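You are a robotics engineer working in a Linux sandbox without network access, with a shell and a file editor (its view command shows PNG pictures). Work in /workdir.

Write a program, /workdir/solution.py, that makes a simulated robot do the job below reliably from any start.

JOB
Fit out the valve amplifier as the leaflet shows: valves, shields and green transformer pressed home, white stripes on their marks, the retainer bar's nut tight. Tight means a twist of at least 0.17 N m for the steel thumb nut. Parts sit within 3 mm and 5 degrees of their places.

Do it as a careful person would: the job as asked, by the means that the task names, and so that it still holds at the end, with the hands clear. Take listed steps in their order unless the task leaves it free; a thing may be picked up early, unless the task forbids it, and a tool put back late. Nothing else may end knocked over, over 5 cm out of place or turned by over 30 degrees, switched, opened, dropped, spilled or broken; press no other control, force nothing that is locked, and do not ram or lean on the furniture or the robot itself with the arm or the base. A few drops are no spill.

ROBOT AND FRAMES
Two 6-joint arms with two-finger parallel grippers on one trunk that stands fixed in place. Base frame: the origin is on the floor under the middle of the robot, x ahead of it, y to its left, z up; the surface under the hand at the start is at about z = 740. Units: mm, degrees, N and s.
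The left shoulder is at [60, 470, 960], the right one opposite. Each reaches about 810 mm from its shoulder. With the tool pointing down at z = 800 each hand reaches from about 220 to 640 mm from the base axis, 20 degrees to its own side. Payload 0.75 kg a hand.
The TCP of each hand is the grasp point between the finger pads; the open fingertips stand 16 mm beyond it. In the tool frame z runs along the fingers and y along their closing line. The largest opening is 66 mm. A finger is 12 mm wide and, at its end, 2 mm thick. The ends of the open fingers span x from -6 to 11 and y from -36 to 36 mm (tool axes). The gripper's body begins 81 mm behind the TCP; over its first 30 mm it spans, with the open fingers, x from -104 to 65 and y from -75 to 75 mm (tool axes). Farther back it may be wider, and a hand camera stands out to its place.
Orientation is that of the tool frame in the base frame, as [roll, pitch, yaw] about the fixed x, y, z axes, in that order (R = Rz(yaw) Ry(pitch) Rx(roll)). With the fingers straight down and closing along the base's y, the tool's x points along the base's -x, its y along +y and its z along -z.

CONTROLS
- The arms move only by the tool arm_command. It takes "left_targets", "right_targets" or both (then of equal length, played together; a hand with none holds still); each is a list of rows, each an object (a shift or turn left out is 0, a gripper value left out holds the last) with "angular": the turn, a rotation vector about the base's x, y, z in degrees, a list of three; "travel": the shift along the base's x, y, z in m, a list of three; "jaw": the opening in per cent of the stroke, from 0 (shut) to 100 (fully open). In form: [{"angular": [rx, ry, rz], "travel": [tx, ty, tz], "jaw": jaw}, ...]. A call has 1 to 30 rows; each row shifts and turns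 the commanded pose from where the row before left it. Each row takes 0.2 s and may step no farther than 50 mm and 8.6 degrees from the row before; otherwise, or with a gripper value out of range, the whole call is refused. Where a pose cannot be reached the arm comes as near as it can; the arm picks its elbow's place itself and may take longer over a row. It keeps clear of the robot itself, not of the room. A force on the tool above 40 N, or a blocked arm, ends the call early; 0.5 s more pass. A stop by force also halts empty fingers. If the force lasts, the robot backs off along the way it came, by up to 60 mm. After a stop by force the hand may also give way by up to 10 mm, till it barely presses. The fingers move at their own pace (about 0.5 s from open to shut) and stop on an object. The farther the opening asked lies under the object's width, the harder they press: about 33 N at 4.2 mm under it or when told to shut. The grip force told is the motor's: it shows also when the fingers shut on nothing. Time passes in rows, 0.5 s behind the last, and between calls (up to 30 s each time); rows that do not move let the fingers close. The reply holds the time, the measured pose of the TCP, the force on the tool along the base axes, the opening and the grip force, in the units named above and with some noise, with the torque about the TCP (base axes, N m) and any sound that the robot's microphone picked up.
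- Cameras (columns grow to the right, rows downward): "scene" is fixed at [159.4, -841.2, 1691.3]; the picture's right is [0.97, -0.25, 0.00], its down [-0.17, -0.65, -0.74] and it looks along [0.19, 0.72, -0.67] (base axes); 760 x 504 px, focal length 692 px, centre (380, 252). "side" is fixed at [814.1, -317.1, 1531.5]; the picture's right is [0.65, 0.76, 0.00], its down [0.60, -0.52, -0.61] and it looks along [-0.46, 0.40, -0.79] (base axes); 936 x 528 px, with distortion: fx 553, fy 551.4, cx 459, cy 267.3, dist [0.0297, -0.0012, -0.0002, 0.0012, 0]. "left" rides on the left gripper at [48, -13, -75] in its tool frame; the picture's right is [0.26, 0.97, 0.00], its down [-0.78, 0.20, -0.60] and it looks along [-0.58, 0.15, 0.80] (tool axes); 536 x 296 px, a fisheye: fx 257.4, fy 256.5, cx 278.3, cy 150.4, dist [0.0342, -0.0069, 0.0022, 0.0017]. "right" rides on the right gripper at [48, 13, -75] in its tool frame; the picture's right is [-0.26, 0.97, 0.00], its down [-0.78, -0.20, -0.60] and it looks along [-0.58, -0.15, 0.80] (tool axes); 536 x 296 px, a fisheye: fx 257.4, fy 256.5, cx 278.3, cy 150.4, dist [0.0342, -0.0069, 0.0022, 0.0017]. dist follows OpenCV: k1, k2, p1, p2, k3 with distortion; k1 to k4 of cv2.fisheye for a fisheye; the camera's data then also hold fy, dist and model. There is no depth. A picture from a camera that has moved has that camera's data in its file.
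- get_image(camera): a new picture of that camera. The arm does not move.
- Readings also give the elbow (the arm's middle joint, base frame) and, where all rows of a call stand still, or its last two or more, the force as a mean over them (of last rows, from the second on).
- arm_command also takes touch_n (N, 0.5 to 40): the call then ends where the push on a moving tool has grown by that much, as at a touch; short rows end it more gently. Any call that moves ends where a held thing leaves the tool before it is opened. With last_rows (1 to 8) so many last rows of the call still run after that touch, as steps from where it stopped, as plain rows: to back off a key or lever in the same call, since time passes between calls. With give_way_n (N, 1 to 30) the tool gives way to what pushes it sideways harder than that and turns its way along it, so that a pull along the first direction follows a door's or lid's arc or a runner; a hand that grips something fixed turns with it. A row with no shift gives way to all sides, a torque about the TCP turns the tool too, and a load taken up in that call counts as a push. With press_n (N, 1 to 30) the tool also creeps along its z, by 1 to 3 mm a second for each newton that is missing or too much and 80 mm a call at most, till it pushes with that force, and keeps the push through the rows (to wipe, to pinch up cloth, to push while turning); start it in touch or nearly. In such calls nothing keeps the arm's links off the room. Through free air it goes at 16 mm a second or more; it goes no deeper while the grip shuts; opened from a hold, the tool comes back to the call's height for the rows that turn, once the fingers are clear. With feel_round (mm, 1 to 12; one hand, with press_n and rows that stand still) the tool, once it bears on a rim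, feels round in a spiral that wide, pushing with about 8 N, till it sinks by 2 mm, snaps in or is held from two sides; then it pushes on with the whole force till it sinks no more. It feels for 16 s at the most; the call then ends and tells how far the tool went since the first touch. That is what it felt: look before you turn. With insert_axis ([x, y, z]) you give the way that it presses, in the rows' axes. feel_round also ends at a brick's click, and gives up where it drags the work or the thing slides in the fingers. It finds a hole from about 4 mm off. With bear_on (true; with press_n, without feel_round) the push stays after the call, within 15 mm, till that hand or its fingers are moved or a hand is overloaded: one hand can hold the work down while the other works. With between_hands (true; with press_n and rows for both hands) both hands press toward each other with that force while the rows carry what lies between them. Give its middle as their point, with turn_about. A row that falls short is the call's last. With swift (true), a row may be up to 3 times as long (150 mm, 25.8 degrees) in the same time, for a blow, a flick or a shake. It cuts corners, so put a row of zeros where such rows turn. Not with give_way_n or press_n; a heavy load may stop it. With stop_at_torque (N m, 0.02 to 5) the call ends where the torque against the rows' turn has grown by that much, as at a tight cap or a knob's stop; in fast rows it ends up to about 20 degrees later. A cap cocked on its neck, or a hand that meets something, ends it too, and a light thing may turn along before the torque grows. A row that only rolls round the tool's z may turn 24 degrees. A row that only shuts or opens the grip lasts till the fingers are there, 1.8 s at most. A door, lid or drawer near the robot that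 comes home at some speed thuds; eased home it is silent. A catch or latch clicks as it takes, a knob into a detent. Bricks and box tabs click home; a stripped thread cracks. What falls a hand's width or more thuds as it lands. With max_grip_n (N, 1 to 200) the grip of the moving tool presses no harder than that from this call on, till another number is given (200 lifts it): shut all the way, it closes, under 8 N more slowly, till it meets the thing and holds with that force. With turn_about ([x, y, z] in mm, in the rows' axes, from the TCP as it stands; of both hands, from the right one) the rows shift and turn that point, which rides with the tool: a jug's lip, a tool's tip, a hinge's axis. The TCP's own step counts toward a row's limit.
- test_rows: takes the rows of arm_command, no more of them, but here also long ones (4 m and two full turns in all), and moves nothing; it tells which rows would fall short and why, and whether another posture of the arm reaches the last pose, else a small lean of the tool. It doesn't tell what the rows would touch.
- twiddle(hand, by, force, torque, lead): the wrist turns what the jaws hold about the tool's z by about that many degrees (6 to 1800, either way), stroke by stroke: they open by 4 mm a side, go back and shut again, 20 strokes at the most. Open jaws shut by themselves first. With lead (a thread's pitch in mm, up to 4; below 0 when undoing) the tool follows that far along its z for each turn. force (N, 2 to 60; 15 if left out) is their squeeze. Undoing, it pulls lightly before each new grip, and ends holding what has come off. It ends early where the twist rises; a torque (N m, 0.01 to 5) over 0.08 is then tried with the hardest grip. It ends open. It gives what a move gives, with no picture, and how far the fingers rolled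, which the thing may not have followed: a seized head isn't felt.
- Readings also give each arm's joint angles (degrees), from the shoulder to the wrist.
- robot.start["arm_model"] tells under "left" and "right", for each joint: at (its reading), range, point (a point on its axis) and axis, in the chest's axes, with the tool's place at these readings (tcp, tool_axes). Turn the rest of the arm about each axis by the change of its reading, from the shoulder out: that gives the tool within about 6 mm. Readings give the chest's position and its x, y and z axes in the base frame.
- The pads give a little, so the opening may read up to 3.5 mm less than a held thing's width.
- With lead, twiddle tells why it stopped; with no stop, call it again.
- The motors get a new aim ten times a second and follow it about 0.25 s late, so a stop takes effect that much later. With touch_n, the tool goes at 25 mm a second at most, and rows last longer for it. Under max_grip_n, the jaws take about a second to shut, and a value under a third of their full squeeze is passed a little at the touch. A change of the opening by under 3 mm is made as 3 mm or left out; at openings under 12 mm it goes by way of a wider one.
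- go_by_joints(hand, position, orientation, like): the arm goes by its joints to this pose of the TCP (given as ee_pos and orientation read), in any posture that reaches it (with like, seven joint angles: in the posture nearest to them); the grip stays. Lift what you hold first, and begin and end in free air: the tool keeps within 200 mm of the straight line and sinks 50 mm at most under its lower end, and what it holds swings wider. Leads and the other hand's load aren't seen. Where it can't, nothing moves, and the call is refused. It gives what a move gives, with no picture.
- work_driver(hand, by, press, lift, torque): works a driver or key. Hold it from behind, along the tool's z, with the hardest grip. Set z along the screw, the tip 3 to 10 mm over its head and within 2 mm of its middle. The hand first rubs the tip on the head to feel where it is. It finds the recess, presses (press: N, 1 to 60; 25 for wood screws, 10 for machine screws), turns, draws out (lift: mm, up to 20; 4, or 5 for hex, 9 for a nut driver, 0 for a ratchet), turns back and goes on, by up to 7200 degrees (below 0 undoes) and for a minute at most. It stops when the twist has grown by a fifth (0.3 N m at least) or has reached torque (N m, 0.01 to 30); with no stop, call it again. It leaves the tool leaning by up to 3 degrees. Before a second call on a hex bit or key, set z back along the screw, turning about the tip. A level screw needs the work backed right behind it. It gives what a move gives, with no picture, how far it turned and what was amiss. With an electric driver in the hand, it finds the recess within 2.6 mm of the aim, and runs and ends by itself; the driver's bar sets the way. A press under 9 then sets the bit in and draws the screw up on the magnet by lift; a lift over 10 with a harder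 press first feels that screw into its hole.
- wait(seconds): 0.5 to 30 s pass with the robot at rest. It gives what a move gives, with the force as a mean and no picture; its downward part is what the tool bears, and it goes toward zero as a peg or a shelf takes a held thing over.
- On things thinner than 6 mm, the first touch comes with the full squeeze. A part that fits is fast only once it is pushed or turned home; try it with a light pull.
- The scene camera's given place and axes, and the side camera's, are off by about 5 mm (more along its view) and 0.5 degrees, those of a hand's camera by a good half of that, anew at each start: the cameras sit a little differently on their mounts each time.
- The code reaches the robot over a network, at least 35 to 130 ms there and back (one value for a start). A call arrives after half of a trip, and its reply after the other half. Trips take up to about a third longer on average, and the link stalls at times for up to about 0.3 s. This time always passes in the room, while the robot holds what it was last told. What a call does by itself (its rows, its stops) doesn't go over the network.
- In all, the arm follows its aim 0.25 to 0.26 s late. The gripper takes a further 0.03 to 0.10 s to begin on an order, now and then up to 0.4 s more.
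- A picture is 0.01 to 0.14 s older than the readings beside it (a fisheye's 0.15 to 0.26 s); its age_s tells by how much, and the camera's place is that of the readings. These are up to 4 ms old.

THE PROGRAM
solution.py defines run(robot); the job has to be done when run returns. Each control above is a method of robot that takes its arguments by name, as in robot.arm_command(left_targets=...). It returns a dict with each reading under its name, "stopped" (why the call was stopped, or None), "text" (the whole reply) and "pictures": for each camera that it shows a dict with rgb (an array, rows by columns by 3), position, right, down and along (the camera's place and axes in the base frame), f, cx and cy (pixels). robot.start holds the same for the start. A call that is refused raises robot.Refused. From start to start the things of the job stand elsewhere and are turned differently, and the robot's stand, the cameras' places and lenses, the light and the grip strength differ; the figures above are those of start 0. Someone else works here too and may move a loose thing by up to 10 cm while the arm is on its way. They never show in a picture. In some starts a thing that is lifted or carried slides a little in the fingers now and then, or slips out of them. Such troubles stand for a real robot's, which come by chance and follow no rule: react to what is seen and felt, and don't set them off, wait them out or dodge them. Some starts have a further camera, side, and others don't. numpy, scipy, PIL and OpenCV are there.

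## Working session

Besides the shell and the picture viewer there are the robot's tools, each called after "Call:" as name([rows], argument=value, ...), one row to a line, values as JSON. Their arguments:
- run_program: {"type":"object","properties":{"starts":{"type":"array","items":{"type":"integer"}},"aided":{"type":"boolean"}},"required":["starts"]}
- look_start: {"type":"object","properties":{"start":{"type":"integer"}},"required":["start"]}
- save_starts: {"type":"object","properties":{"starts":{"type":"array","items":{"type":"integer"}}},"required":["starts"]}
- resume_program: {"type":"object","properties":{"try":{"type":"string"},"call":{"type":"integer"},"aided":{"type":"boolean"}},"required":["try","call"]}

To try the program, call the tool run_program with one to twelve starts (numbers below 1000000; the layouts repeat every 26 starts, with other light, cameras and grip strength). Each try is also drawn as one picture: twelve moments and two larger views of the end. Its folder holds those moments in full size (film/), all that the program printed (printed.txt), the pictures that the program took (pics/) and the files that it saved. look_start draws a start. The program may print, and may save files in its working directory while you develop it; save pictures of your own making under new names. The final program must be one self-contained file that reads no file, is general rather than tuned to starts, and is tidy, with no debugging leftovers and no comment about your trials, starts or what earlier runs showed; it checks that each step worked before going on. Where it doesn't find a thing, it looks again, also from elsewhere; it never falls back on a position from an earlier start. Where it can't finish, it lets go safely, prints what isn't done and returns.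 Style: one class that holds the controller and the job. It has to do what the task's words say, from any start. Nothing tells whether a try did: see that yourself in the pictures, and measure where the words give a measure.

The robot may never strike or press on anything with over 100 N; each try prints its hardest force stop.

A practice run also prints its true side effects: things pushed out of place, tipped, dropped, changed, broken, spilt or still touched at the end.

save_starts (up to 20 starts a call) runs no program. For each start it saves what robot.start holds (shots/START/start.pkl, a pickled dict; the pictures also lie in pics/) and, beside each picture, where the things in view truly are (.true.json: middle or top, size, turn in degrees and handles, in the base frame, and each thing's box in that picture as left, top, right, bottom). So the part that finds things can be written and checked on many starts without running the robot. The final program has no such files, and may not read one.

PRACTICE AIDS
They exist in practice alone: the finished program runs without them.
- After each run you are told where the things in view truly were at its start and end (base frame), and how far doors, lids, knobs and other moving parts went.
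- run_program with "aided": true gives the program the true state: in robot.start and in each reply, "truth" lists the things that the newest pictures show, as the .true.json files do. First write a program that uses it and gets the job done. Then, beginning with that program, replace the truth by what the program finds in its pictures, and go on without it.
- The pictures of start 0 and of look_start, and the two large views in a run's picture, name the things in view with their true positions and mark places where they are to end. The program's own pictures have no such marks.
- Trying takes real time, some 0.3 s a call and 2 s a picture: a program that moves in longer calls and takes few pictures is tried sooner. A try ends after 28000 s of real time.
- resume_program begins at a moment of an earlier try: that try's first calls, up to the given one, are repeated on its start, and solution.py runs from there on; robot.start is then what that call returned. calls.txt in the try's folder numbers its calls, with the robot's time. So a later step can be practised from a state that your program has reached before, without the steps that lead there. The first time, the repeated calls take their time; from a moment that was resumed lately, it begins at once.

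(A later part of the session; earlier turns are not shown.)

```bash
cd /workdir; cat src/60_grasp.py; cat src/40_survey.py
```

```text
    # ---------------------------------------------------------------- choosing grips

    @staticmethod
    def solid_of(kind, foot, frame):
        shape = SHAPES[kind]
        middle = foot + frame[:, 2] * shape.height / 2
        if kind == "bar":
            return np.array([*middle[:2], bearing(frame[:, 0]), BAR_HALF, shape.radius, 0.0, middle[2] + 4 + BAR_HALF * abs(frame[2, 0])])
        slant = np.hypot(*frame[:2, 2])
        top = middle[2] + abs(frame[2, 2]) * shape.height / 2 + slant * shape.radius
        return np.array([*middle[:2], bearing(frame[:, 2]), slant * max(shape.height - 1.4 * shape.radius, 0.0) / 2, 0.0, shape.radius, top])

    @staticmethod
    def cloud_of(kind):
        """Points on a part's surface in its own frame."""
        shape = SHAPES[kind]
        if kind == "bar":
            return np.array([(x, y, 0.0) for x in np.linspace(-BAR_HALF, BAR_HALF, 9) for y in (-shape.radius, 0.0, shape.radius)])
        return np.vstack([shape.radius * compass(np.arange(0.0, 360.0, 45.0)) + z * UP for z in np.linspace(0.0, shape.height, 5)])

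    def rate(self, arm, kind, foot, frame, places, axes, solids, spare=0.0):
        """How well tool poses suit for holding a part where it stands: mm of free room, less some drawbacks."""
        joints, stretch = self.inverse(arm, places, axes)
        stretch = np.maximum(stretch, self.inverse(arm, places + 60.0 * UP, axes)[1] - 4.0)
        usable = (stretch < 599.0) & (joints[..., 4] > 9.0) & (axes[..., 2, 2] < -0.2) & (np.abs(axes[..., 2, 1]) < 0.7)
        joints = joints - arm.error[:6]
        usable &= np.all((joints > JOINT_LOW) & (joints < JOINT_HIGH), axis=-1)
        merit, gap = np.full(usable.shape, -99.0), 2.0 * (SHAPES[kind].radius + spare) + OPENING
        if usable.any():
            room = self.clearance(arm, places[usable], axes[usable], gap, solids)
            body, fingers = (places[usable][:, None] + cloud @ np.swapaxes(axes[usable], -1, -2) for cloud in (self.body, self.finger_cloud(gap)))
            room = np.minimum(room, self.distance(body, [self.solid_of(kind, foot, frame)]).min(-1) - 3.0)
            room = np.minimum(room, 3.0 * self.distance(fingers, self.amp_solids()[1:3]).min(-1) - 8.0)
            merit[usable] = np.minimum(room, 9.0 + 0.1 * room)
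        merit -= 0.1 * np.maximum(stretch - 570.0, 0.0) + 0.3 * np.maximum(joints[..., 1] - 62.0, 0.0) + 0.1 * np.maximum(28.0 - joints[..., 4], 0.0)
        return merit - 0.01 * np.maximum(np.abs(joints[..., 5]) - 90.0, 0.0) - 6.0 * np.abs(axes[..., 2, 1])

    def grip_tables(self, kind, foot, frame, solids, depth=None, across=0.0, skew=0.0):
        """For each arm the tool poses round a part, by grip, lean and turn, and how well each one suits; they may be off its middle or askew."""
        shape = SHAPES[kind]
        spare = abs(across) + shape.radius * abs(skew) / 35.0
        turned = frame @ spin(2, np.arange(0.0, 360.0, 180.0 if kind == "bar" else TURN_STEP))
        spots = np.array([(along, 0.0, height) for along, height in shape.grips])
        axes = np.broadcast_to(spin(2, skew) @ turned @ attitude(0.0, LEANS)[:, None], (len(spots), len(LEANS), len(turned), 3, 3))
        places = foot + np.einsum("tij,gj->gti", turned, spots)[:, None] - axes @ (PAD[0], across, depth or shape.depth)
        unseen = np.maximum((spots[:, 2:] - 5.0) * np.sin(np.radians(LEANS)) - 34.0, 0.0)
        drawback = (np.interp(LEANS, (-90.0, -60.0, -5.0, 15.0, 40.0, 75.0), (3.0, 4.0, 0.4, 0.0, 0.5, 2.6)) + 0.12 * unseen + 0.5 * np.arange(len(spots))[:, None])[..., None]
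        return [Record(arm=arm, places=places, axes=axes, spare=np.full(places.shape[:-1], spare),
                       merit=self.rate(arm, kind, foot, frame, places, axes, solids, spare) - drawback) for arm in self.arms.values()]

    @staticmethod
    def lies(part):
        return part.frame[2, 2] < 0.7

    def depth_for(self, part):
        """How far along the fingers a part is taken: a thin one that lies needs the very tips."""
        return 10.5 if part.kind == "small" and self.lies(part) else SHAPES[part.kind].depth

    def odd_grips(self, part, solids):
        """More tables for a tight spot: one finger may sweep the nut to the middle, and both may swing a lying part square."""
        if part.kind == "nut":
            for across, turn in product((-OFF_CENTRE, OFF_CENTRE), TURN_STEP * np.arange(3) / 3):
                yield self.grip_tables(part.kind, part.foot, part.frame @ spin(2, turn), solids, None, across)
        elif self.lies(part):
            body = self.cloud_of(part.kind) @ part.frame.T - MIDDLES[part.kind] * part.frame[:, 2]
            for skew in SKEWS / SHAPES[part.kind].radius:
                if self.distance(part.foot + MIDDLES[part.kind] * part.frame[:, 2] + body @ spin(2, skew).T, solids).min() > 0.0:
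                    yield self.grip_tables(part.kind, part.foot, part.frame, solids, self.depth_for(part), 0.0, skew)

    def tables_of(self, part, solids=None):
        """The grips on a part where it is; those that were tried in vain count less."""
        solids = self.solids(part) if solids is None else solids
        tables = self.grip_tables(part.kind, part.foot, part.frame, solids, self.depth_for(part))
        for others in self.odd_grips(part, solids) if not part.seat and max(table.merit.max() for table in tables) < 0.0 else ():
            for table, other in zip(tables, others):
                better = other.merit > table.merit + 1.0
                table.axes, table.places = np.where(better[..., None, None], other.axes, table.axes), np.where(better[..., None], other.places, table.places)
                table.spare, table.merit = np.where(better, other.spare, table.spare), np.where(better, other.merit, table.merit)
        for table in tables:
            for arm, axes in part.tried:
                table.merit -= 2.0 * (arm is table.arm) * (np.sum(table.axes * axes, axis=(-1, -2)) > 2.8)
        return tables

    @staticmethod
    def with_leeway(merit, turn=90.0):
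        """The merit of poses from which the hand also has to go this far round the part."""
        near, far = (ndimage.minimum_filter1d(np.maximum(merit, floor), size, mode="wrap") for floor, size in ((-6.0, 5), (0.0, 11)))
        return merit - np.clip(np.abs(turn) / 25.0, 0.3, 1.0) * np.maximum(merit - 0.75 * near - 0.25 * far - 1.0, 0.0)

    def best_move(self, part, sources, targets, doubt=None):
        """The best grip with which one hand can both take a part and put it; one that is then turned has a `doubt` about its stripe."""
        moves, turns = [], np.arange(0.0, 360.0, TURN_STEP)
        turns = np.abs(wrap(turns[:, None] - turns)) * (part.kind in STRIPES)
        for source, target in zip(sources, targets):
            taking, putting = source.merit[..., None], target.merit[..., None, :]
            putting = putting if doubt is None else self.with_leeway(putting, turns + doubt)
            merit = 0.9 * np.minimum(taking, putting) + 0.1 * np.maximum(taking, putting) - (0.0 if doubt is None else 0.012 * turns)
            index = np.unravel_index(merit.argmax(), merit.shape)
            moves.append(Record(part=part, merit=merit[index], putting=target.merit[index[:2] + index[3:]], arm=source.arm,
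                                place=source.places[index[:3]], axes=source.axes[index[:3]], spare=source.spare[index[:3]], aside=None))
        return max(moves, key=lambda move: move.merit)

    def grip_in_place(self, part):
        tables = self.tables_of(part)
        for table in tables if part.kind in TURNED else ():
            table.merit = self.with_leeway(table.merit, part.doubt + 10.0)
        return self.best_move(part, tables, tables)

    def free_spots(self, part, count, shunned=()):
        """Some places on the bench, apart from each other, that are clear and easy to reach."""
        cells = self.grid(np.arange(self.near, 560.0, 10.0), self.middle + np.arange(-190.0, 191.0, 10.0), TABLE).reshape(-1, 3)
        size, ample = SHAPES[part.kind].radius, 80.0 if part.kind == "bar" else 45.0
        room = np.minimum(self.distance(cells + 5.0 * UP, [*self.solids(), *shunned]), self.beside(cells + 12.0 * UP)) - size
        far = np.max([np.linalg.norm((cells - arm.shoulder)[:, :2], axis=1) for arm in self.arms.values()], axis=0)
        score, spots = np.where(room > 14.0, np.minimum(room, ample) - 0.12 * np.maximum(far - 560.0, 0.0), -np.inf), []
        while len(spots) < count and np.isfinite(score.max()):
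            spots.append(cells[score.argmax()])
            score[np.linalg.norm(cells - spots[-1], axis=1) < 70.0] = -np.inf
        return spots

    def resting_poses(self, part, spot, lying=False):
        """The ways in which a part has room to stand or lie on a spot of the bench; a stripe had best point as it will at home."""
        shape, solids = SHAPES[part.kind], self.solids(part)
        if lying:
            poses = [(spot + shape.radius * UP - shape.height / 2 * frame[:, 2], frame) for frame in spin(2, np.arange(0.0, 360.0, 45.0)) @ spin(1, 90.0)]
        else:
            poses = [(spot, frame) for frame in self.home_pose(part.kind, POST)[1] @ spin(2, np.arange(0.0, 180.0 if part.kind == "bar" else 1.0, 30.0))]
        return [(foot, frame) for foot, frame in poses if self.room(foot + self.cloud_of(part.kind) @ frame.T + 3.0 * UP, solids).min() > 7.0]

    def move_aside(self, part, sources, targets=None, more=(), shunned=()):
        """The best move of a part to a free spot from which it can go on; one that cannot be stood up yet is laid down better."""
        solids, depth, best = np.vstack([self.solids(part), *more]), self.depth_for(part), Record(part=part, merit=-99.0, aside=None)
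        spots, upright = self.free_spots(part, 6, shunned), []
        for lying in (False, True):
            if lying and (best.merit > 2.0 or not self.lies(part)):
                break
            across = np.where(np.abs(np.abs(LEANS) - 90.0) < 12.0, 0.5, -99.0)[:, None]
            goals = [Record(merit=np.maximum(np.max([table.merit for table in tables], axis=0), across)) for tables in zip(*upright)] if lying else targets
            for pose in (pose for spot in spots for pose in self.resting_poses(part, spot, lying)):
                arrivals = self.grip_tables(part.kind, *pose, solids, depth)
                tables = self.grip_tables(part.kind, *pose, solids) if self.lies(part) and not lying else arrivals
                move = self.best_move(part, sources, arrivals)
                onward = self.best_move(part, tables, goals or tables, TURNED.get(part.kind) if targets and not lying else None).merit
                move.merit, move.aside = 0.9 * min(move.merit, onward) + 0.1 * max(move.merit, onward) - lying, pose
                best = max(best, move, key=lambda move: move.merit)
                upright += [] if lying else [arrivals]
        return best

    def home_pose(self, kind, spot, amp=None):
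        """Foot and axes of a part at home, its stripe along the first axis."""
        amp = amp or self.amp
        return self.on_amp(*spot, SHAPES[kind].home, amp), amp[1] @ spin(2, -90.0 * (kind in STRIPES))

    def home_solid(self, kind, spot):
        return self.solid_of(kind, *self.home_pose(kind, spot))

    def in_order(self, steps, before=()):
        """Sorts steps so that each leaves the hands room for the later ones."""
        def ease(step):
            solids = np.vstack([self.amp_solids(), *(self.home_solid(*other) for other in [*before, *steps] if other != step)])
            merits = [table.merit for table in self.grip_tables(step[0], *self.home_pose(*step), solids)]
            return max((self.with_leeway(merit) if step[0] in TURNED else merit).max() for merit in merits)

        steps, order = list(steps), []
        while steps:
            order.insert(0, max(steps, key=ease))
            steps.remove(order[0])
        return order

    def loose(self, kind=None):
        return [part for part in self.parts if part.seat is None and kind in (None, part.kind)]

    def move_toward(self, part, spot, sources):
        """The best move of a part to its place, or to a spot on the way where it gets a better grip."""
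        pose, solids = self.home_pose(part.kind, spot), self.solids(part)
        move = self.best_move(part, sources, self.grip_tables(part.kind, *pose, solids, self.depth_for(part)), part.doubt if part.kind in TURNED else None)
        if move.merit < 5.0 and part.moves < 4:
            aside = self.move_aside(part, sources, self.grip_tables(part.kind, *pose, solids))
            move = aside if aside.merit > move.merit + (1.5 if move.putting > 2.0 else 0.5) else move
        return move

    def make_room(self, move, plan, seen=()):
        """A move, or first that of a loose part that is in its way; `plan` gives the move from a part's grips."""
        part = move.part
        others = [other for other in self.loose() if not any(other is known for known in (part, *seen))]
        blockers = [other for other in others if np.hypot(*(other.foot - part.foot)[:2]) < 15.0 and other.foot[2] > part.foot[2] + 5.0]
        shunned, least = [], -99.0
        if not blockers and move.merit < 2.0:
            free = plan(self.tables_of(part, self.solids(part, *others)))
            if free.merit > move.merit + 1.5:
                hand = free.place + np.vstack([self.finger_cloud(2.0 * SHAPES[part.kind].radius + OPENING), self.body]) @ free.axes.T
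                blockers, least = [other for other in self.by_distance(hand, others, 14.0) if other.moves < 3], max(move.merit, -6.0)
                shunned = [(*(free.place - 70.0 * free.axes[:, 2])[:2], 0.0, 0.0, 0.0, 75.0, DECK)]
        for other in blockers:
            def away(sources, other=other):
                return self.move_aside(other, sources, shunned=shunned)

            first = away(self.tables_of(other))
            first = first if seen else self.make_room(first, away, [part])
            if first.merit > least:
                return first
        return move

    def rescue(self, part, filled):
        """The move aside of a part that would be hard to get at once a place is filled, if that helps."""
        fixed = self.solids(*self.loose())
        later = max(table.merit.max() for table in self.tables_of(part, np.vstack([fixed, filled])))
        if later > 4.0 or later > max(table.merit.max() for table in self.tables_of(part, fixed)) - 0.3:
            return None

        def away(sources):
            return self.move_aside(part, sources, more=[filled])

        move = self.make_room(away(self.tables_of(part)), away)
        return move if move.merit > max(later - 2.0, -6.0) else None

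    def next_move(self, kind, spot):
        """What to carry next toward filling a place: the part itself, or something that has to be set aside first."""
        for part in self.parts:
            if part.kind == kind and part.seat == spot:
                shield = self.cover_of(part)
                return self.move_aside(shield, self.tables_of(shield)) if shield else self.grip_in_place(part)
        if not self.loose(kind):
            raise Trouble("it is not to be seen")
        options = [self.move_toward(part, spot, self.tables_of(part)) for part in self.loose(kind)]
        best = max(options, key=lambda move: min(move.merit, 6.0) + 0.01 * move.part.foot[0] - 1.5 * bool(move.aside) - 0.7 * move.part.misses)
        move = self.make_room(best, lambda sources: self.move_toward(best.part, spot, sources))
        others = [part for part in self.loose() if part is not move.part and part.moves < 2 and not move.aside]
        return next(filter(None, (self.rescue(part, self.home_solid(kind, spot)) for part in others)), move)

    # ---------------------------------------------------------------- the survey

    def park(self, arm):
        self.follow(arm, self.swing(arm, self.joints_for(arm, np.array([370.0, -430.0 * arm.sign, 1080.0]), attitude(0.0, 10.0))))

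    def viewpoint(self, arm, target, heading, lean, distance, off=20.0):
        """Joint angles from which the camera has the target above the fingers, leaning no more than needed."""
        outward = bearing(target - arm.shoulder)
        for share in np.linspace(0.0, 1.0, 21):
            axes = attitude(heading + share * wrap(outward - heading), lean + share * (45.0 - lean))
            place = target - axes @ (distance * spin(1, -off)[:, 2] + (48.0, 0.0, -75.0))
            place[2] = max(place[2], 950.0)
            if self.inverse(arm, place, axes)[1] < 565.0:
                return self.joints_for(arm, place, axes)
        return None

    def visit(self, arm, target, *how):
        joints = self.viewpoint(arm, np.array(target, float), *how)
        if joints is None:
            return []
        self.follow(arm, self.swing(arm, joints), rest=2)
        return [self.look(arm)]

    def sweep(self, arm, turn=0.0):
        """Views of this arm's half of the bench."""
        views = []
        for row, (y, heading) in enumerate(((215.0, 15.0), (90.0, 40.0), (-35.0, 20.0))):
            for x in (290.0, 400.0, 510.0, 630.0)[::-1 if row % 2 else 1]:
                views += self.visit(arm, (x, -y * arm.sign, TABLE), (heading + turn) * arm.sign, -12.0, 310.0)
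        return views

    def circle_round(self, arm, target, aside=0.0):
        """Views of one place from four sides."""
        outward, views = bearing(target - arm.shoulder), []
        for turn, lean, distance in ((55, -10, 270), (15, 35, 240), (-35, 25, 250), (-60, -10, 270)):
            views += self.visit(arm, target, outward - (turn + aside) * arm.sign, lean, distance, 24.0)
        return views

    def sure_sightings(self, views):
        """The sightings of the amplifier, one for each view, that leave no doubt."""
        sightings = []
        for view in views:
            self.place_view(view)
            guess = self.search_amp([view], bearing(self.amp[1][:, 0]) + np.arange(-8.0, 9.0, 4.0))
            sightings.append(self.sight_amp([view], guess, (10, 3), (6, 3, 2, 1.5)))
            view.layers.clear()
        return [sighting for sighting in sightings if sighting.share > 0.75 and sighting.count > 100]

    def look_over(self, arm):
        """Views of the bench and round the amplifier, till this arm has sighted it often enough."""
        views = self.sweep(arm)
        for view in views[::4]:
            self.sight_fingers(view)
        self.amp = self.amp if self.sightings else self.search_amp(views)
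        sure = self.sure_sightings(views)
        for aside in (0.0, 18.0, -18.0):
            self.amp = min((one.amp for one in sure), key=lambda amp: sum(np.linalg.norm(other.amp[0] - amp[0]) for other in sure), default=self.amp)
            more = self.circle_round(arm, np.append(self.amp[0][:2], DECK), aside)
            views, sure = views + more, sure + self.sure_sightings(more)
            if len(sure) >= 6:
                break
            self.amp = self.search_amp(more or views)
        for sighting in sure:
            if np.linalg.norm(sighting.amp[0] - np.median([other.amp[0] for other in sure], axis=0)) < 45.0:
                self.add_sighting(sighting)
        self.park(arm)
        return views

    def survey(self):
        """Looks the bench over with both hands, finds the amplifier and calibrates the arms on it."""
        self.park(self.arms["right"])
        views = [view for arm in self.arms.values() for view in self.look_over(arm)]
        if not self.sightings:
            raise Trouble("the amplifier was not found")
        self.calibrate()
        self.calibrate()
        for view in views:
            self.place_view(view)
        return views

    def follow_amp(self, views):
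        """Finds the amplifier again, in case it has been moved, and with it the parts that sit in it."""
        views = sorted(views, key=lambda view: np.linalg.norm(self.project(view, self.amp[0]) - (view.centre[0], 90.0)))[:10]
        best = max((self.sight_amp(views, guess, (10, 3), (7, 4, 2, 1.5)) for guess in (self.amp, self.search_amp(views))), key=lambda found: found.share)
        if best.share > 0.45 and np.linalg.norm(best.amp[0] - self.amp[0]) + np.linalg.norm(untwist(best.amp[1] @ self.amp[1].T)) > 4.0:
            old, self.amp = self.amp, (np.append(best.amp[0][:2], DECK), spin(2, bearing(best.amp[1][:, 0])))
            turn = self.amp[1] @ old[1].T
            for part in self.parts:
                if part.seat:
                    self.put_at(part, self.amp[0] + turn @ (part.foot - old[0]), turn @ part.frame)

    def find_loose(self, views):
        """Adds the missing parts that these views show, and reads their stripes; a part that stands high may hide the nut."""
        known = len(self.parts)
        self.find_parts(views, (self.front + 5.0, self.back - 10.0), (self.middle - 290.0, self.middle + 290.0))
        for part in self.parts[known:]:
            self.read_stripe(part, self.showing(views, part.foot + TELLTALES[part.kind][0] * part.frame[:, 2]))
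        for part in sorted(self.loose(), key=lambda part: -part.foot[2]):
            perched = part.kind != "bar" and not self.lies(part) and part.foot[2] > TABLE + 9.0 and self.distance(part.foot[None], self.fixtures)[0] > 0.0
            if perched and not any(other.kind == "nut" for other in self.parts):
                self.parts.append(self.new_part("nut", np.append(part.foot[:2], TABLE), np.eye(3), 0.0))

    def look_again(self):
        """Looks the bench over anew, each time from other sides, for what has moved or is missing."""
        views, self.rounds = [], self.rounds + 1
        for arm in self.arms.values():
            self.retire(arm)
        for arm in (arm for arm in self.arms.values() if not arm.holds):
            self.set_jaw(arm, STROKE)
            views += self.sweep(arm, (0.0, -25.0, 25.0)[self.rounds % 3])
            for place in self.lost:
                views += self.circle_round(arm, np.append(place[:2], TABLE + 20.0))
            self.park(arm)
        self.lost = []
        self.follow_amp(views)
        self.find_rack(views)
        for part in self.loose():
            near = self.showing(views, part.foot + TELLTALES[part.kind][0] * part.frame[:, 2])
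            if all(part is not arm.holds for arm in self.arms.values()) and len(near) > 2 and not self.confirm(part, near, 3):
                self.parts = [other for other in self.parts if other is not part]
        self.find_loose(views)
```

```bash
cd /workdir; cat src/70_handle.py
```

```text
    # ---------------------------------------------------------------- taking, holding and letting go

    def put_at(self, part, foot, frame):
        part.foot, part.frame, part.solid = foot, frame, self.solid_of(part.kind, foot, frame)

    @staticmethod
    def hand_for(part, foot, frame):
        """The tool pose that puts a held part at this pose."""
        axes = frame @ part.inside[1].T
        return foot - axes @ part.inside[0], axes

    def held_pose(self, arm, inside=None):
        place, axes = self.tool_pose(arm)
        foot, frame = inside or arm.holds.inside
        return place + axes @ foot, axes @ frame

    def hold_as(self, arm, foot, frame):
        """Notes where the held part is in the hand."""
        part, (place, axes) = arm.holds, self.tool_pose(arm)
        part.inside = ((foot - place) @ axes, axes.T @ frame)
        part.cloud = part.inside[0] + self.cloud_of(part.kind) @ part.inside[1].T

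    def past_load(self, view):
        """The view with the held part blanked out."""
        mask = self.open_area(view)
        if view.arm.holds:
            corners = self.project(view, view.arm.holds.cloud, self.mounted(view.arm, view.mount))
            hull = cv2.convexHull(np.rint(np.clip(corners, -2000, 2000)).astype(np.int32))
            cv2.polylines(cv2.fillConvexPoly(mask, hull, 0.0), [hull], True, 0.0, 9)
        return Record(**{**vars(view), "layers": {**view.layers, "open": mask}})

    def best_view(self, arm, places, axes, worth, points, solids):
        """Of some tool poses, the clear one that shows most of these points and is worth most besides."""
        view, camera = self.past_load(Record(**{**vars(arm.view), "gap": arm.gap})), self.mounted(arm)
        seen = self.sample(cv2.erode(view.layers["open"], np.ones((13, 13)), borderValue=0), self.project(view, (points - places[:, None]) @ axes, camera))
        joints, stretch = self.inverse(arm, places, axes)
        worth = worth - 9.0 * ((stretch > 599.0) | (joints[:, 4] < 9.0) | np.any((joints < JOINT_LOW) | (joints > JOINT_HIGH), axis=1))
        best = np.argsort(-np.minimum(seen.mean(1), 0.95) - worth)[:1500]
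        eyes = np.repeat(places[best] + axes[best] @ camera[0], len(points), axis=0)
        seen[best] *= self.in_sight(eyes, np.tile(points, (len(best), 1)), solids).reshape(len(best), -1)
        score = np.minimum(seen.mean(1), 0.95) + worth
        best = best[np.argsort(-score[best])[:200]]
        room = self.clearance(arm, places[best], axes[best], arm.gap, self.solids(arm.holds), arm.holds and arm.holds.cloud)
        score = score[best] - 0.05 * np.maximum(10.0 - room, 0.0) - 2.0 * (room < 3.0)
        best = best[score.argmax()]
        return Record(arm=arm, score=score.max(), joints=self.joints_for(arm, places[best], axes[best]))

    def vantage(self, arm, place, axes, points, solids, aside=0.0):
        """Joint angles near a tool pose, and no lower, from which the camera sees most of these points; `aside` asks for a view from the side."""
        ways = np.meshgrid(np.arange(-30.0, 151.0, 15.0), np.arange(-60.0, 61.0, 20.0), np.arange(0.0, 61.0, 20.0), np.arange(0.0, 37.0, 12.0))
        ways = np.stack(ways, -1).reshape(-1, 4)
        places, axes = place + ways[:, :3] @ spin(2, bearing(axes[:, 1]) + 90.0).T, axes @ spin(1, ways[:, 3])
        worth = aside * np.abs(ways[:, 1]) / (90.0 + np.abs(ways[:, 0])) - np.linalg.norm(ways * (1, 1, 1, 2.5), axis=1) / 500.0
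        return self.best_view(arm, places, axes, worth, points, solids).joints

    def lookout(self, part):
        """The best view, for either free hand, of the side of a part on which its stripe is thought to be."""
        ways = np.meshgrid(np.arange(-75.0, 76.0, 15.0), np.arange(33.0, 70.0, 9.0), (130.0, 165.0, 200.0), np.arange(0.0, 360.0, 22.5), np.arange(-15.0, 61.0, 15.0))
        turn, rise, far, heading, lean = (way.ravel() for way in ways)
        stripe, solids, views = np.outer(STRIPES[part.kind][0][1], UP) + (17.0, 0.0, 0.0), self.solids(part), []
        points = part.foot + np.vstack([stripe, stripe, rings((24.0, 30.0), (24.0, 60.0))[::8], rings((45.0, 12.0))[::8]]) @ part.frame.T
        eyes, axes = part.foot + 35.0 * UP + far[:, None] * (part.frame @ spin(2, turn) @ spin(1, -rise))[..., 0], attitude(heading, lean)
        worth = 0.5 * np.cos(np.radians(turn)) - far / 700.0 - np.abs(lean - 20.0) / 600.0 - rise / 300.0
        for arm in (arm for arm in self.arms.values() if not arm.holds):
            places = eyes - axes @ self.mounted(arm)[0]
            cramped = self.room(np.stack([eyes, places, places - 110.0 * axes[..., 2], places - HAND * axes[..., 2]]), self.solids()).min(0) < 22.0
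            views.append(self.best_view(arm, places, axes, worth - cramped - np.linalg.norm(eyes - self.spot(arm), axis=1) / 3000.0, points, solids))
        return max(views, key=lambda view: view.score)

    def confirm(self, part, views, steps):
        """Corrects the pose of a loose part by close views; tells whether it shows there."""
        solids, lying, depth = self.solids(part), self.lies(part), 2.0 if len(views) > 1 else 0.5
        level = SHAPES[part.kind].radius - TELLTALES[part.kind][0] * part.frame[2, 2] if lying else 12.0 * (part.foot[2] > TABLE + 6.0)
        spread = (4, 4, depth, 2, 2, 6) if lying else (5, 5, depth, 0.5, 0.5, 5 if part.kind == "bar" else 0.01)
        fit = self.refine(views, part.kind, np.append(part.foot[:2], TABLE + level), part.frame, 1.5, steps, spread, solids[solids[:, 6] > TABLE + 20.0], part.sense)
        part.score = fit.score
        if part.score > 0.45:
            part.sense = fit.sense
            self.put_at(part, fit.foot, fit.frame)
        return part.score > 0.45

    def forget(self, part, place):
        self.parts = [other for other in self.parts if other is not part]
        self.lost.append(place)

    def locate(self, part, views):
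        """Corrects the pose of a part that is about to be taken; a seated one goes with the amplifier."""
        axis = part.frame[:, 2]
        if part.seat:
            self.sight_again(views)
            amp = views[0].arm.amp
            self.put_at(part, np.append(self.on_amp(*part.seat, DECK, amp)[:2], part.foot[2]), amp[1] @ spin(2, bearing(amp[1].T @ part.frame[:, 0])))
        elif not self.confirm(part, views, 5 if len(views) == 1 else 3) and len(views) == 1:
            self.forget(part, part.foot)
            raise Trouble(f"a {NAMES[part.kind]} is not where it was")
        elif axis @ part.frame[:, 2] < 0.0:
            raise Trouble(f"a {NAMES[part.kind]} lies the other way round")

    def take(self, move):
        """Finds a part again from close by and grips it."""
        part, arm, move.part.merit = move.part, move.arm, move.merit
        part.inside = part.planned = ((part.foot - move.place) @ move.axes, move.axes.T @ part.frame)
        self.set_jaw(arm, self.opening_for(arm, part, move.place, move.axes, move.spare), 1)
        points = part.foot + self.cloud_of(part.kind) @ part.frame.T
        self.travel(arm, self.vantage(arm, np.append(move.place[:2], part.solid[6] + 28.0), move.axes, points, self.solids(part), 0.3), rest=2)
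        views, arm.amp = [self.look(arm)], self.amp
        self.locate(part, views)
        self.reach_for(arm, part)
        views.append(self.look(arm))
        self.locate(part, views)
        self.read_stripe(part, views)
        self.clasp(arm, part)
        self.pops = []

    def lift(self, arm):
        """Lifts the held part off whatever it stands on or in."""
        part = arm.holds
        height = self.tool_pose(arm)[0][2] + (70.0 if part.seat and part.kind == "shield" else 35.0)
        part.seat = None
        self.move(arm, *self.raised(arm, arm.joints, height, 602.0), 10.0, rest=1)
        part.home, part.others, self.pops = None, None, []
        self.inspect(arm)

    def come_down(self, arm, point, place, axes, height, target):
        """Brings the hand down to a tool pose from this height, steering a point of it."""
        above = self.raised(arm, self.joints_for(arm, place, axes), height, 602.0)[0]
        self.travel(arm, self.joints_for(arm, above, axes), rest=1)
        self.settle(arm, point, above + axes @ point, 2.0, 8.0)
        if not self.lower(arm, point, place + axes @ point, axes):
            raise Trouble(f"the fingers met something over {target}")
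        self.settle(arm, point, place + axes @ point, 1.5, 2.5)

    def reach_for(self, arm, part):
        """Brings the open fingers down on both sides of a part."""
        pad = np.array([PAD[0], 0.0, self.depth_for(part)])
        self.come_down(arm, pad, *self.hand_for(part, part.foot, part.frame), part.solid[6] + 28.0, f"a {NAMES[part.kind]}")

    def clasp(self, arm, part):
        """Shuts the fingers on a part, which they bring into the middle and square to themselves; softly where it may swing or slide far."""
        place, axes = self.hand_for(part, part.foot, part.frame)
        self.settle(arm, PAD, place + axes @ PAD)
        if self.lies(part) or abs(part.inside[0][1]) > OFF_CENTRE / 2:
            self.send(arm, [], jaw=0.0, rest=8, max_grip_n=4.0)
            self.send(arm, [], jaw=0.0, rest=4, max_grip_n=200.0)
        else:
            self.set_jaw(arm, 0.0)
        if abs(arm.gap - 2.0 * SHAPES[part.kind].radius + 1.0) > 3.5:
            if arm.gap < 5.0:
                self.forget(part, part.foot)
            self.set_jaw(arm, 2.0 * SHAPES[part.kind].radius + OPENING + 3.0)
            raise Trouble(f"the fingers did not close on the {NAMES[part.kind]}")
        place, axes = self.tool_pose(arm)
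        across = axes[:, 1] @ part.frame * ((0, 1, 0) if part.kind == "bar" else (1, 1, 0))
        normal, pad = np.cross(part.frame @ unit(across), axes[:, 1]), place + axes @ (PAD[0], 0.0, self.depth_for(part))
        turn = twist(np.degrees(np.arcsin(min(np.linalg.norm(normal), 1.0))) * unit(normal))
        foot = pad + turn @ (part.foot - pad)
        arm.holds = part
        self.hold_as(arm, foot - ((foot - place) @ axes[:, 1]) * axes[:, 1], turn @ part.frame)
        part.gripped, part.doubt = part.inside, np.hypot(part.doubt, 1.0)

    def inspect(self, arm, carried=True):
        """Looks at the held part and corrects how it sits in the fingers, also after a slip."""
        part, view = arm.holds, self.look(arm)
        if arm.gap < 2.0 * SHAPES[part.kind].radius - 9.0:
            arm.holds = None
            self.forget(part, view.tool[0])
            raise Trouble(f"the {NAMES[part.kind]} slipped out of the fingers")
        foot, frame = self.held_pose(arm, part.gripped)
        basis = np.column_stack([np.cross(view.tool[1][:, 1], frame[:, 2]), view.tool[1][:, 1], frame[:, 2]])
        pad = view.tool[0] + view.tool[1] @ PAD
        spread = (1.0, 1.0, 1.5, 1.5, 3.0, 1.5) if part.kind == "bar" else (0.5, 1.5, 1.5, 1.5, 0.3, 0.01)
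        fit = self.fit([view], part.kind, foot, frame, spread, (5, 3, 2), (pad - foot) @ frame, None, basis)
        if carried:
            slips = np.stack(np.meshgrid(np.arange(-6.0, 6.1, 1.5), np.arange(-15.0, 6.1, 1.5), np.arange(-18.0, 18.1, 3.0)), -1).reshape(-1, 3)
            turns = basis @ spin(1, slips[:, 2]) @ basis.T
            feet, frames = pad + turns @ (foot - pad) + slips[:, :2] @ basis[:, ::2].T, turns @ frame
            size = np.linalg.norm(slips * (4.0, 1.0, 0.5 if part.kind == "bar" else 2.5), axis=1)
            best = np.argmax(self.match([view], part.kind, feet, frames, 1.5, ()) - 0.008 * size)
            slid = self.fit([view], part.kind, feet[best], frames[best], spread, (5, 3, 2), (pad - foot) @ frame, None, basis)
            if slid.share > max(fit.share + 0.125, 0.5) and slid.score > fit.score + 0.2:
                self.hold_as(arm, slid.foot, slid.frame)
                part.gripped, fit = part.inside, slid
        if fit.share > 0.4:
            self.hold_as(arm, fit.foot, fit.frame)
        self.put_at(part, *self.held_pose(arm))
        return view

    def read_stripe(self, part, views):
        """Turns a keyed part's first axis toward its stripe as the views show it, or else toward the side that was seen least."""
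        if part.kind not in STRIPES:
            return
        total, weight = self.stripe_signs(views, part.kind, part.foot, part.frame, self.solids(part))
        score = ndimage.gaussian_filter1d(total / (weight + 0.5), 2.0, mode="wrap")
        near = score.argmax() + np.arange(-10, 11)
        part.looked = part.looked + ndimage.minimum_filter1d(weight, 21, mode="wrap")
        if score.max() > 0.04 and weight[near % 360].min() > 0.3:
            angle = wrap(np.average(near, weights=np.maximum(score[near % 360] - 0.5 * score.max(), 0.0)))
            eye = (views[-1].place - part.foot) @ part.frame
            doubt = np.hypot(0.9, 5.0 * np.sin(np.radians(bearing(eye) - angle))) + 3.0 * (len(views) > 2)
            if abs(angle) < 12.0 + 3.0 * doubt * (part.doubt < FAIR < 2.0 * doubt):
                angle, doubt = angle / (1.0 + (doubt / part.doubt) ** 2), min(doubt, part.doubt)
            elif part.doubt < FAIR and part.looked[0] < 0.3:
                return
            part.looked, part.doubt = np.zeros(360), doubt
        elif part.doubt >= GUESS or part.doubt > SURE and part.looked[0] > 1.5:
            angle = np.argmax(ndimage.gaussian_filter1d(np.exp(-2.0 * part.looked), 30.0, mode="wrap"))
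            part.looked, part.doubt = np.roll(part.looked, -angle), GUESS
        else:
            return
        turn = spin(2, angle)
        part.frame = part.frame @ turn
        part.inside, part.gripped = ((foot, frame @ turn) for foot, frame in (part.inside, part.gripped))

    def view_stripe(self, part):
        """Reads the stripe of a standing part with a free hand, if one can get a view of it; gives the hand."""
        view = self.lookout(part)
        arm, arm.amp = view.arm, self.amp
        if view.score > 0.0:
            self.travel(arm, view.joints, rest=3)
            views = [self.look(arm)]
            self.locate(part, views)
            if part.seat:
                fit = self.fit(views, part.kind, part.foot, part.frame, (2.0, 2.0, 1.5, 1.0, 1.0, 0.01), (4, 2, 2), TELLTALES[part.kind][0], self.solids(part))
                self.put_at(part, fit.foot, fit.frame)
            self.read_stripe(part, views)
        return arm

    def seek_stripe(self, part):
        """Looks for the stripe of a keyed part from up to three sides, as long as that tells anything new."""
        for _ in range(3):
            before = part.frame
            if part.doubt < SURE or self.lies(part):
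                return
            self.view_stripe(part)
            if part.frame[:, 0] @ before[:, 0] > 0.95:
                return

    def best_turn(self, arm, foot, frame, free=True):
        """Axes for the held part at a place that suit the hand: any turn of `frame`, the nearer the better for a stripe."""
        part = arm.holds
        turns = np.arange(-180.0, 180.0, 180.0 if part.kind == "bar" else TURN_STEP)
        frames = frame @ spin(2, turns)
        places, axes = self.hand_for(part, foot, frames)
        merit = self.rate(arm, part.kind, foot, frame, places, axes, self.solids(part))
        if part.kind in TURNED and not free:
            merit = self.with_leeway(merit, np.abs(turns) + part.doubt)
        if part.kind in STRIPES:
            merit = merit - 0.012 * np.abs(turns)
        return frames[merit.argmax()], merit.max()

    def opening_for(self, arm, part, place, axes, spare=0.0):
        """How wide the fingers may open round a part at this tool pose, each with this much to spare."""
        gaps, solids = np.minimum(2.0 * (SHAPES[part.kind].radius + spare) + np.arange(8.0, 25.0, 2.0), STROKE), self.solids(part)
        rooms = [self.room(place + self.finger_cloud(gap) @ axes.T, solids).min() for gap in gaps]
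        return gaps[np.argmax(np.minimum(rooms, (gaps - gaps[0]) / 2.0 + 4.0) + 0.01 * gaps)]

    def release(self, arm):
        """Opens the fingers without a jerk and lifts them clear of the part."""
        part = arm.holds
        self.relax(arm, 0.8)
        self.set_jaw(arm, self.opening_for(arm, part, *self.tool_pose(arm)), 2)
        arm.holds = None
        self.rise(arm, part.solid[6] + 30.0)

    def rise(self, arm, height):
        self.move(arm, *self.raised(arm, arm.joints, height, 602.0), 10.0)

    def set_down(self, arm, spot, frame):
        """Puts the held part on the bench."""
        part = arm.holds
        unread = part.kind in STRIPES and part.doubt > FAIR and frame[2, 2] > 0.7
        frame = self.best_turn(arm, spot, spin(2, 180.0) if unread else frame)[0]
        self.travel(arm, self.joints_for(arm, *self.hand_for(part, spot + 22.0 * UP, frame)), rest=2)
        self.inspect(arm)
        self.move(arm, *self.hand_for(part, spot + 7.0 * UP, frame), 6.0, rest=2)
        left = self.touch_down(arm, part.inside[0], spot - 12.0 * UP)
        if left < 2.0:
            self.near = max(self.near, spot[0] + 35.0)
            raise Trouble("the bench does not reach this far")
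        if left > 20.5:
            self.fixtures.append(np.array([*spot[:2], 0.0, 0.0, 0.0, 10.0, TABLE + 5.0]))
            self.lost.append(spot)
            raise self.held_up(arm)
        foot = self.held_pose(arm)[0]
        self.put_at(part, np.append(foot[:2], np.clip(foot[2], spot[2] - 3.0, spot[2] + 3.0)), frame)
        part.moves, part.tried, part.doubt = part.moves + 1, [], np.hypot(part.doubt, 2.0)
        self.release(arm)

    def put_away(self, arm):
        """Puts the held part on the free spot that suits the hand best."""
        part = arm.holds
        poses = [pose for spot in self.free_spots(part, 8) for lying in {False, self.lies(part)} for pose in self.resting_poses(part, spot, lying)]
        if not poses:
            raise Trouble("there is no free spot on the bench")
        self.set_down(arm, *max(poses, key=lambda pose: self.best_turn(arm, *pose)[1] + 6.0 * pose[1][2, 2]))
```

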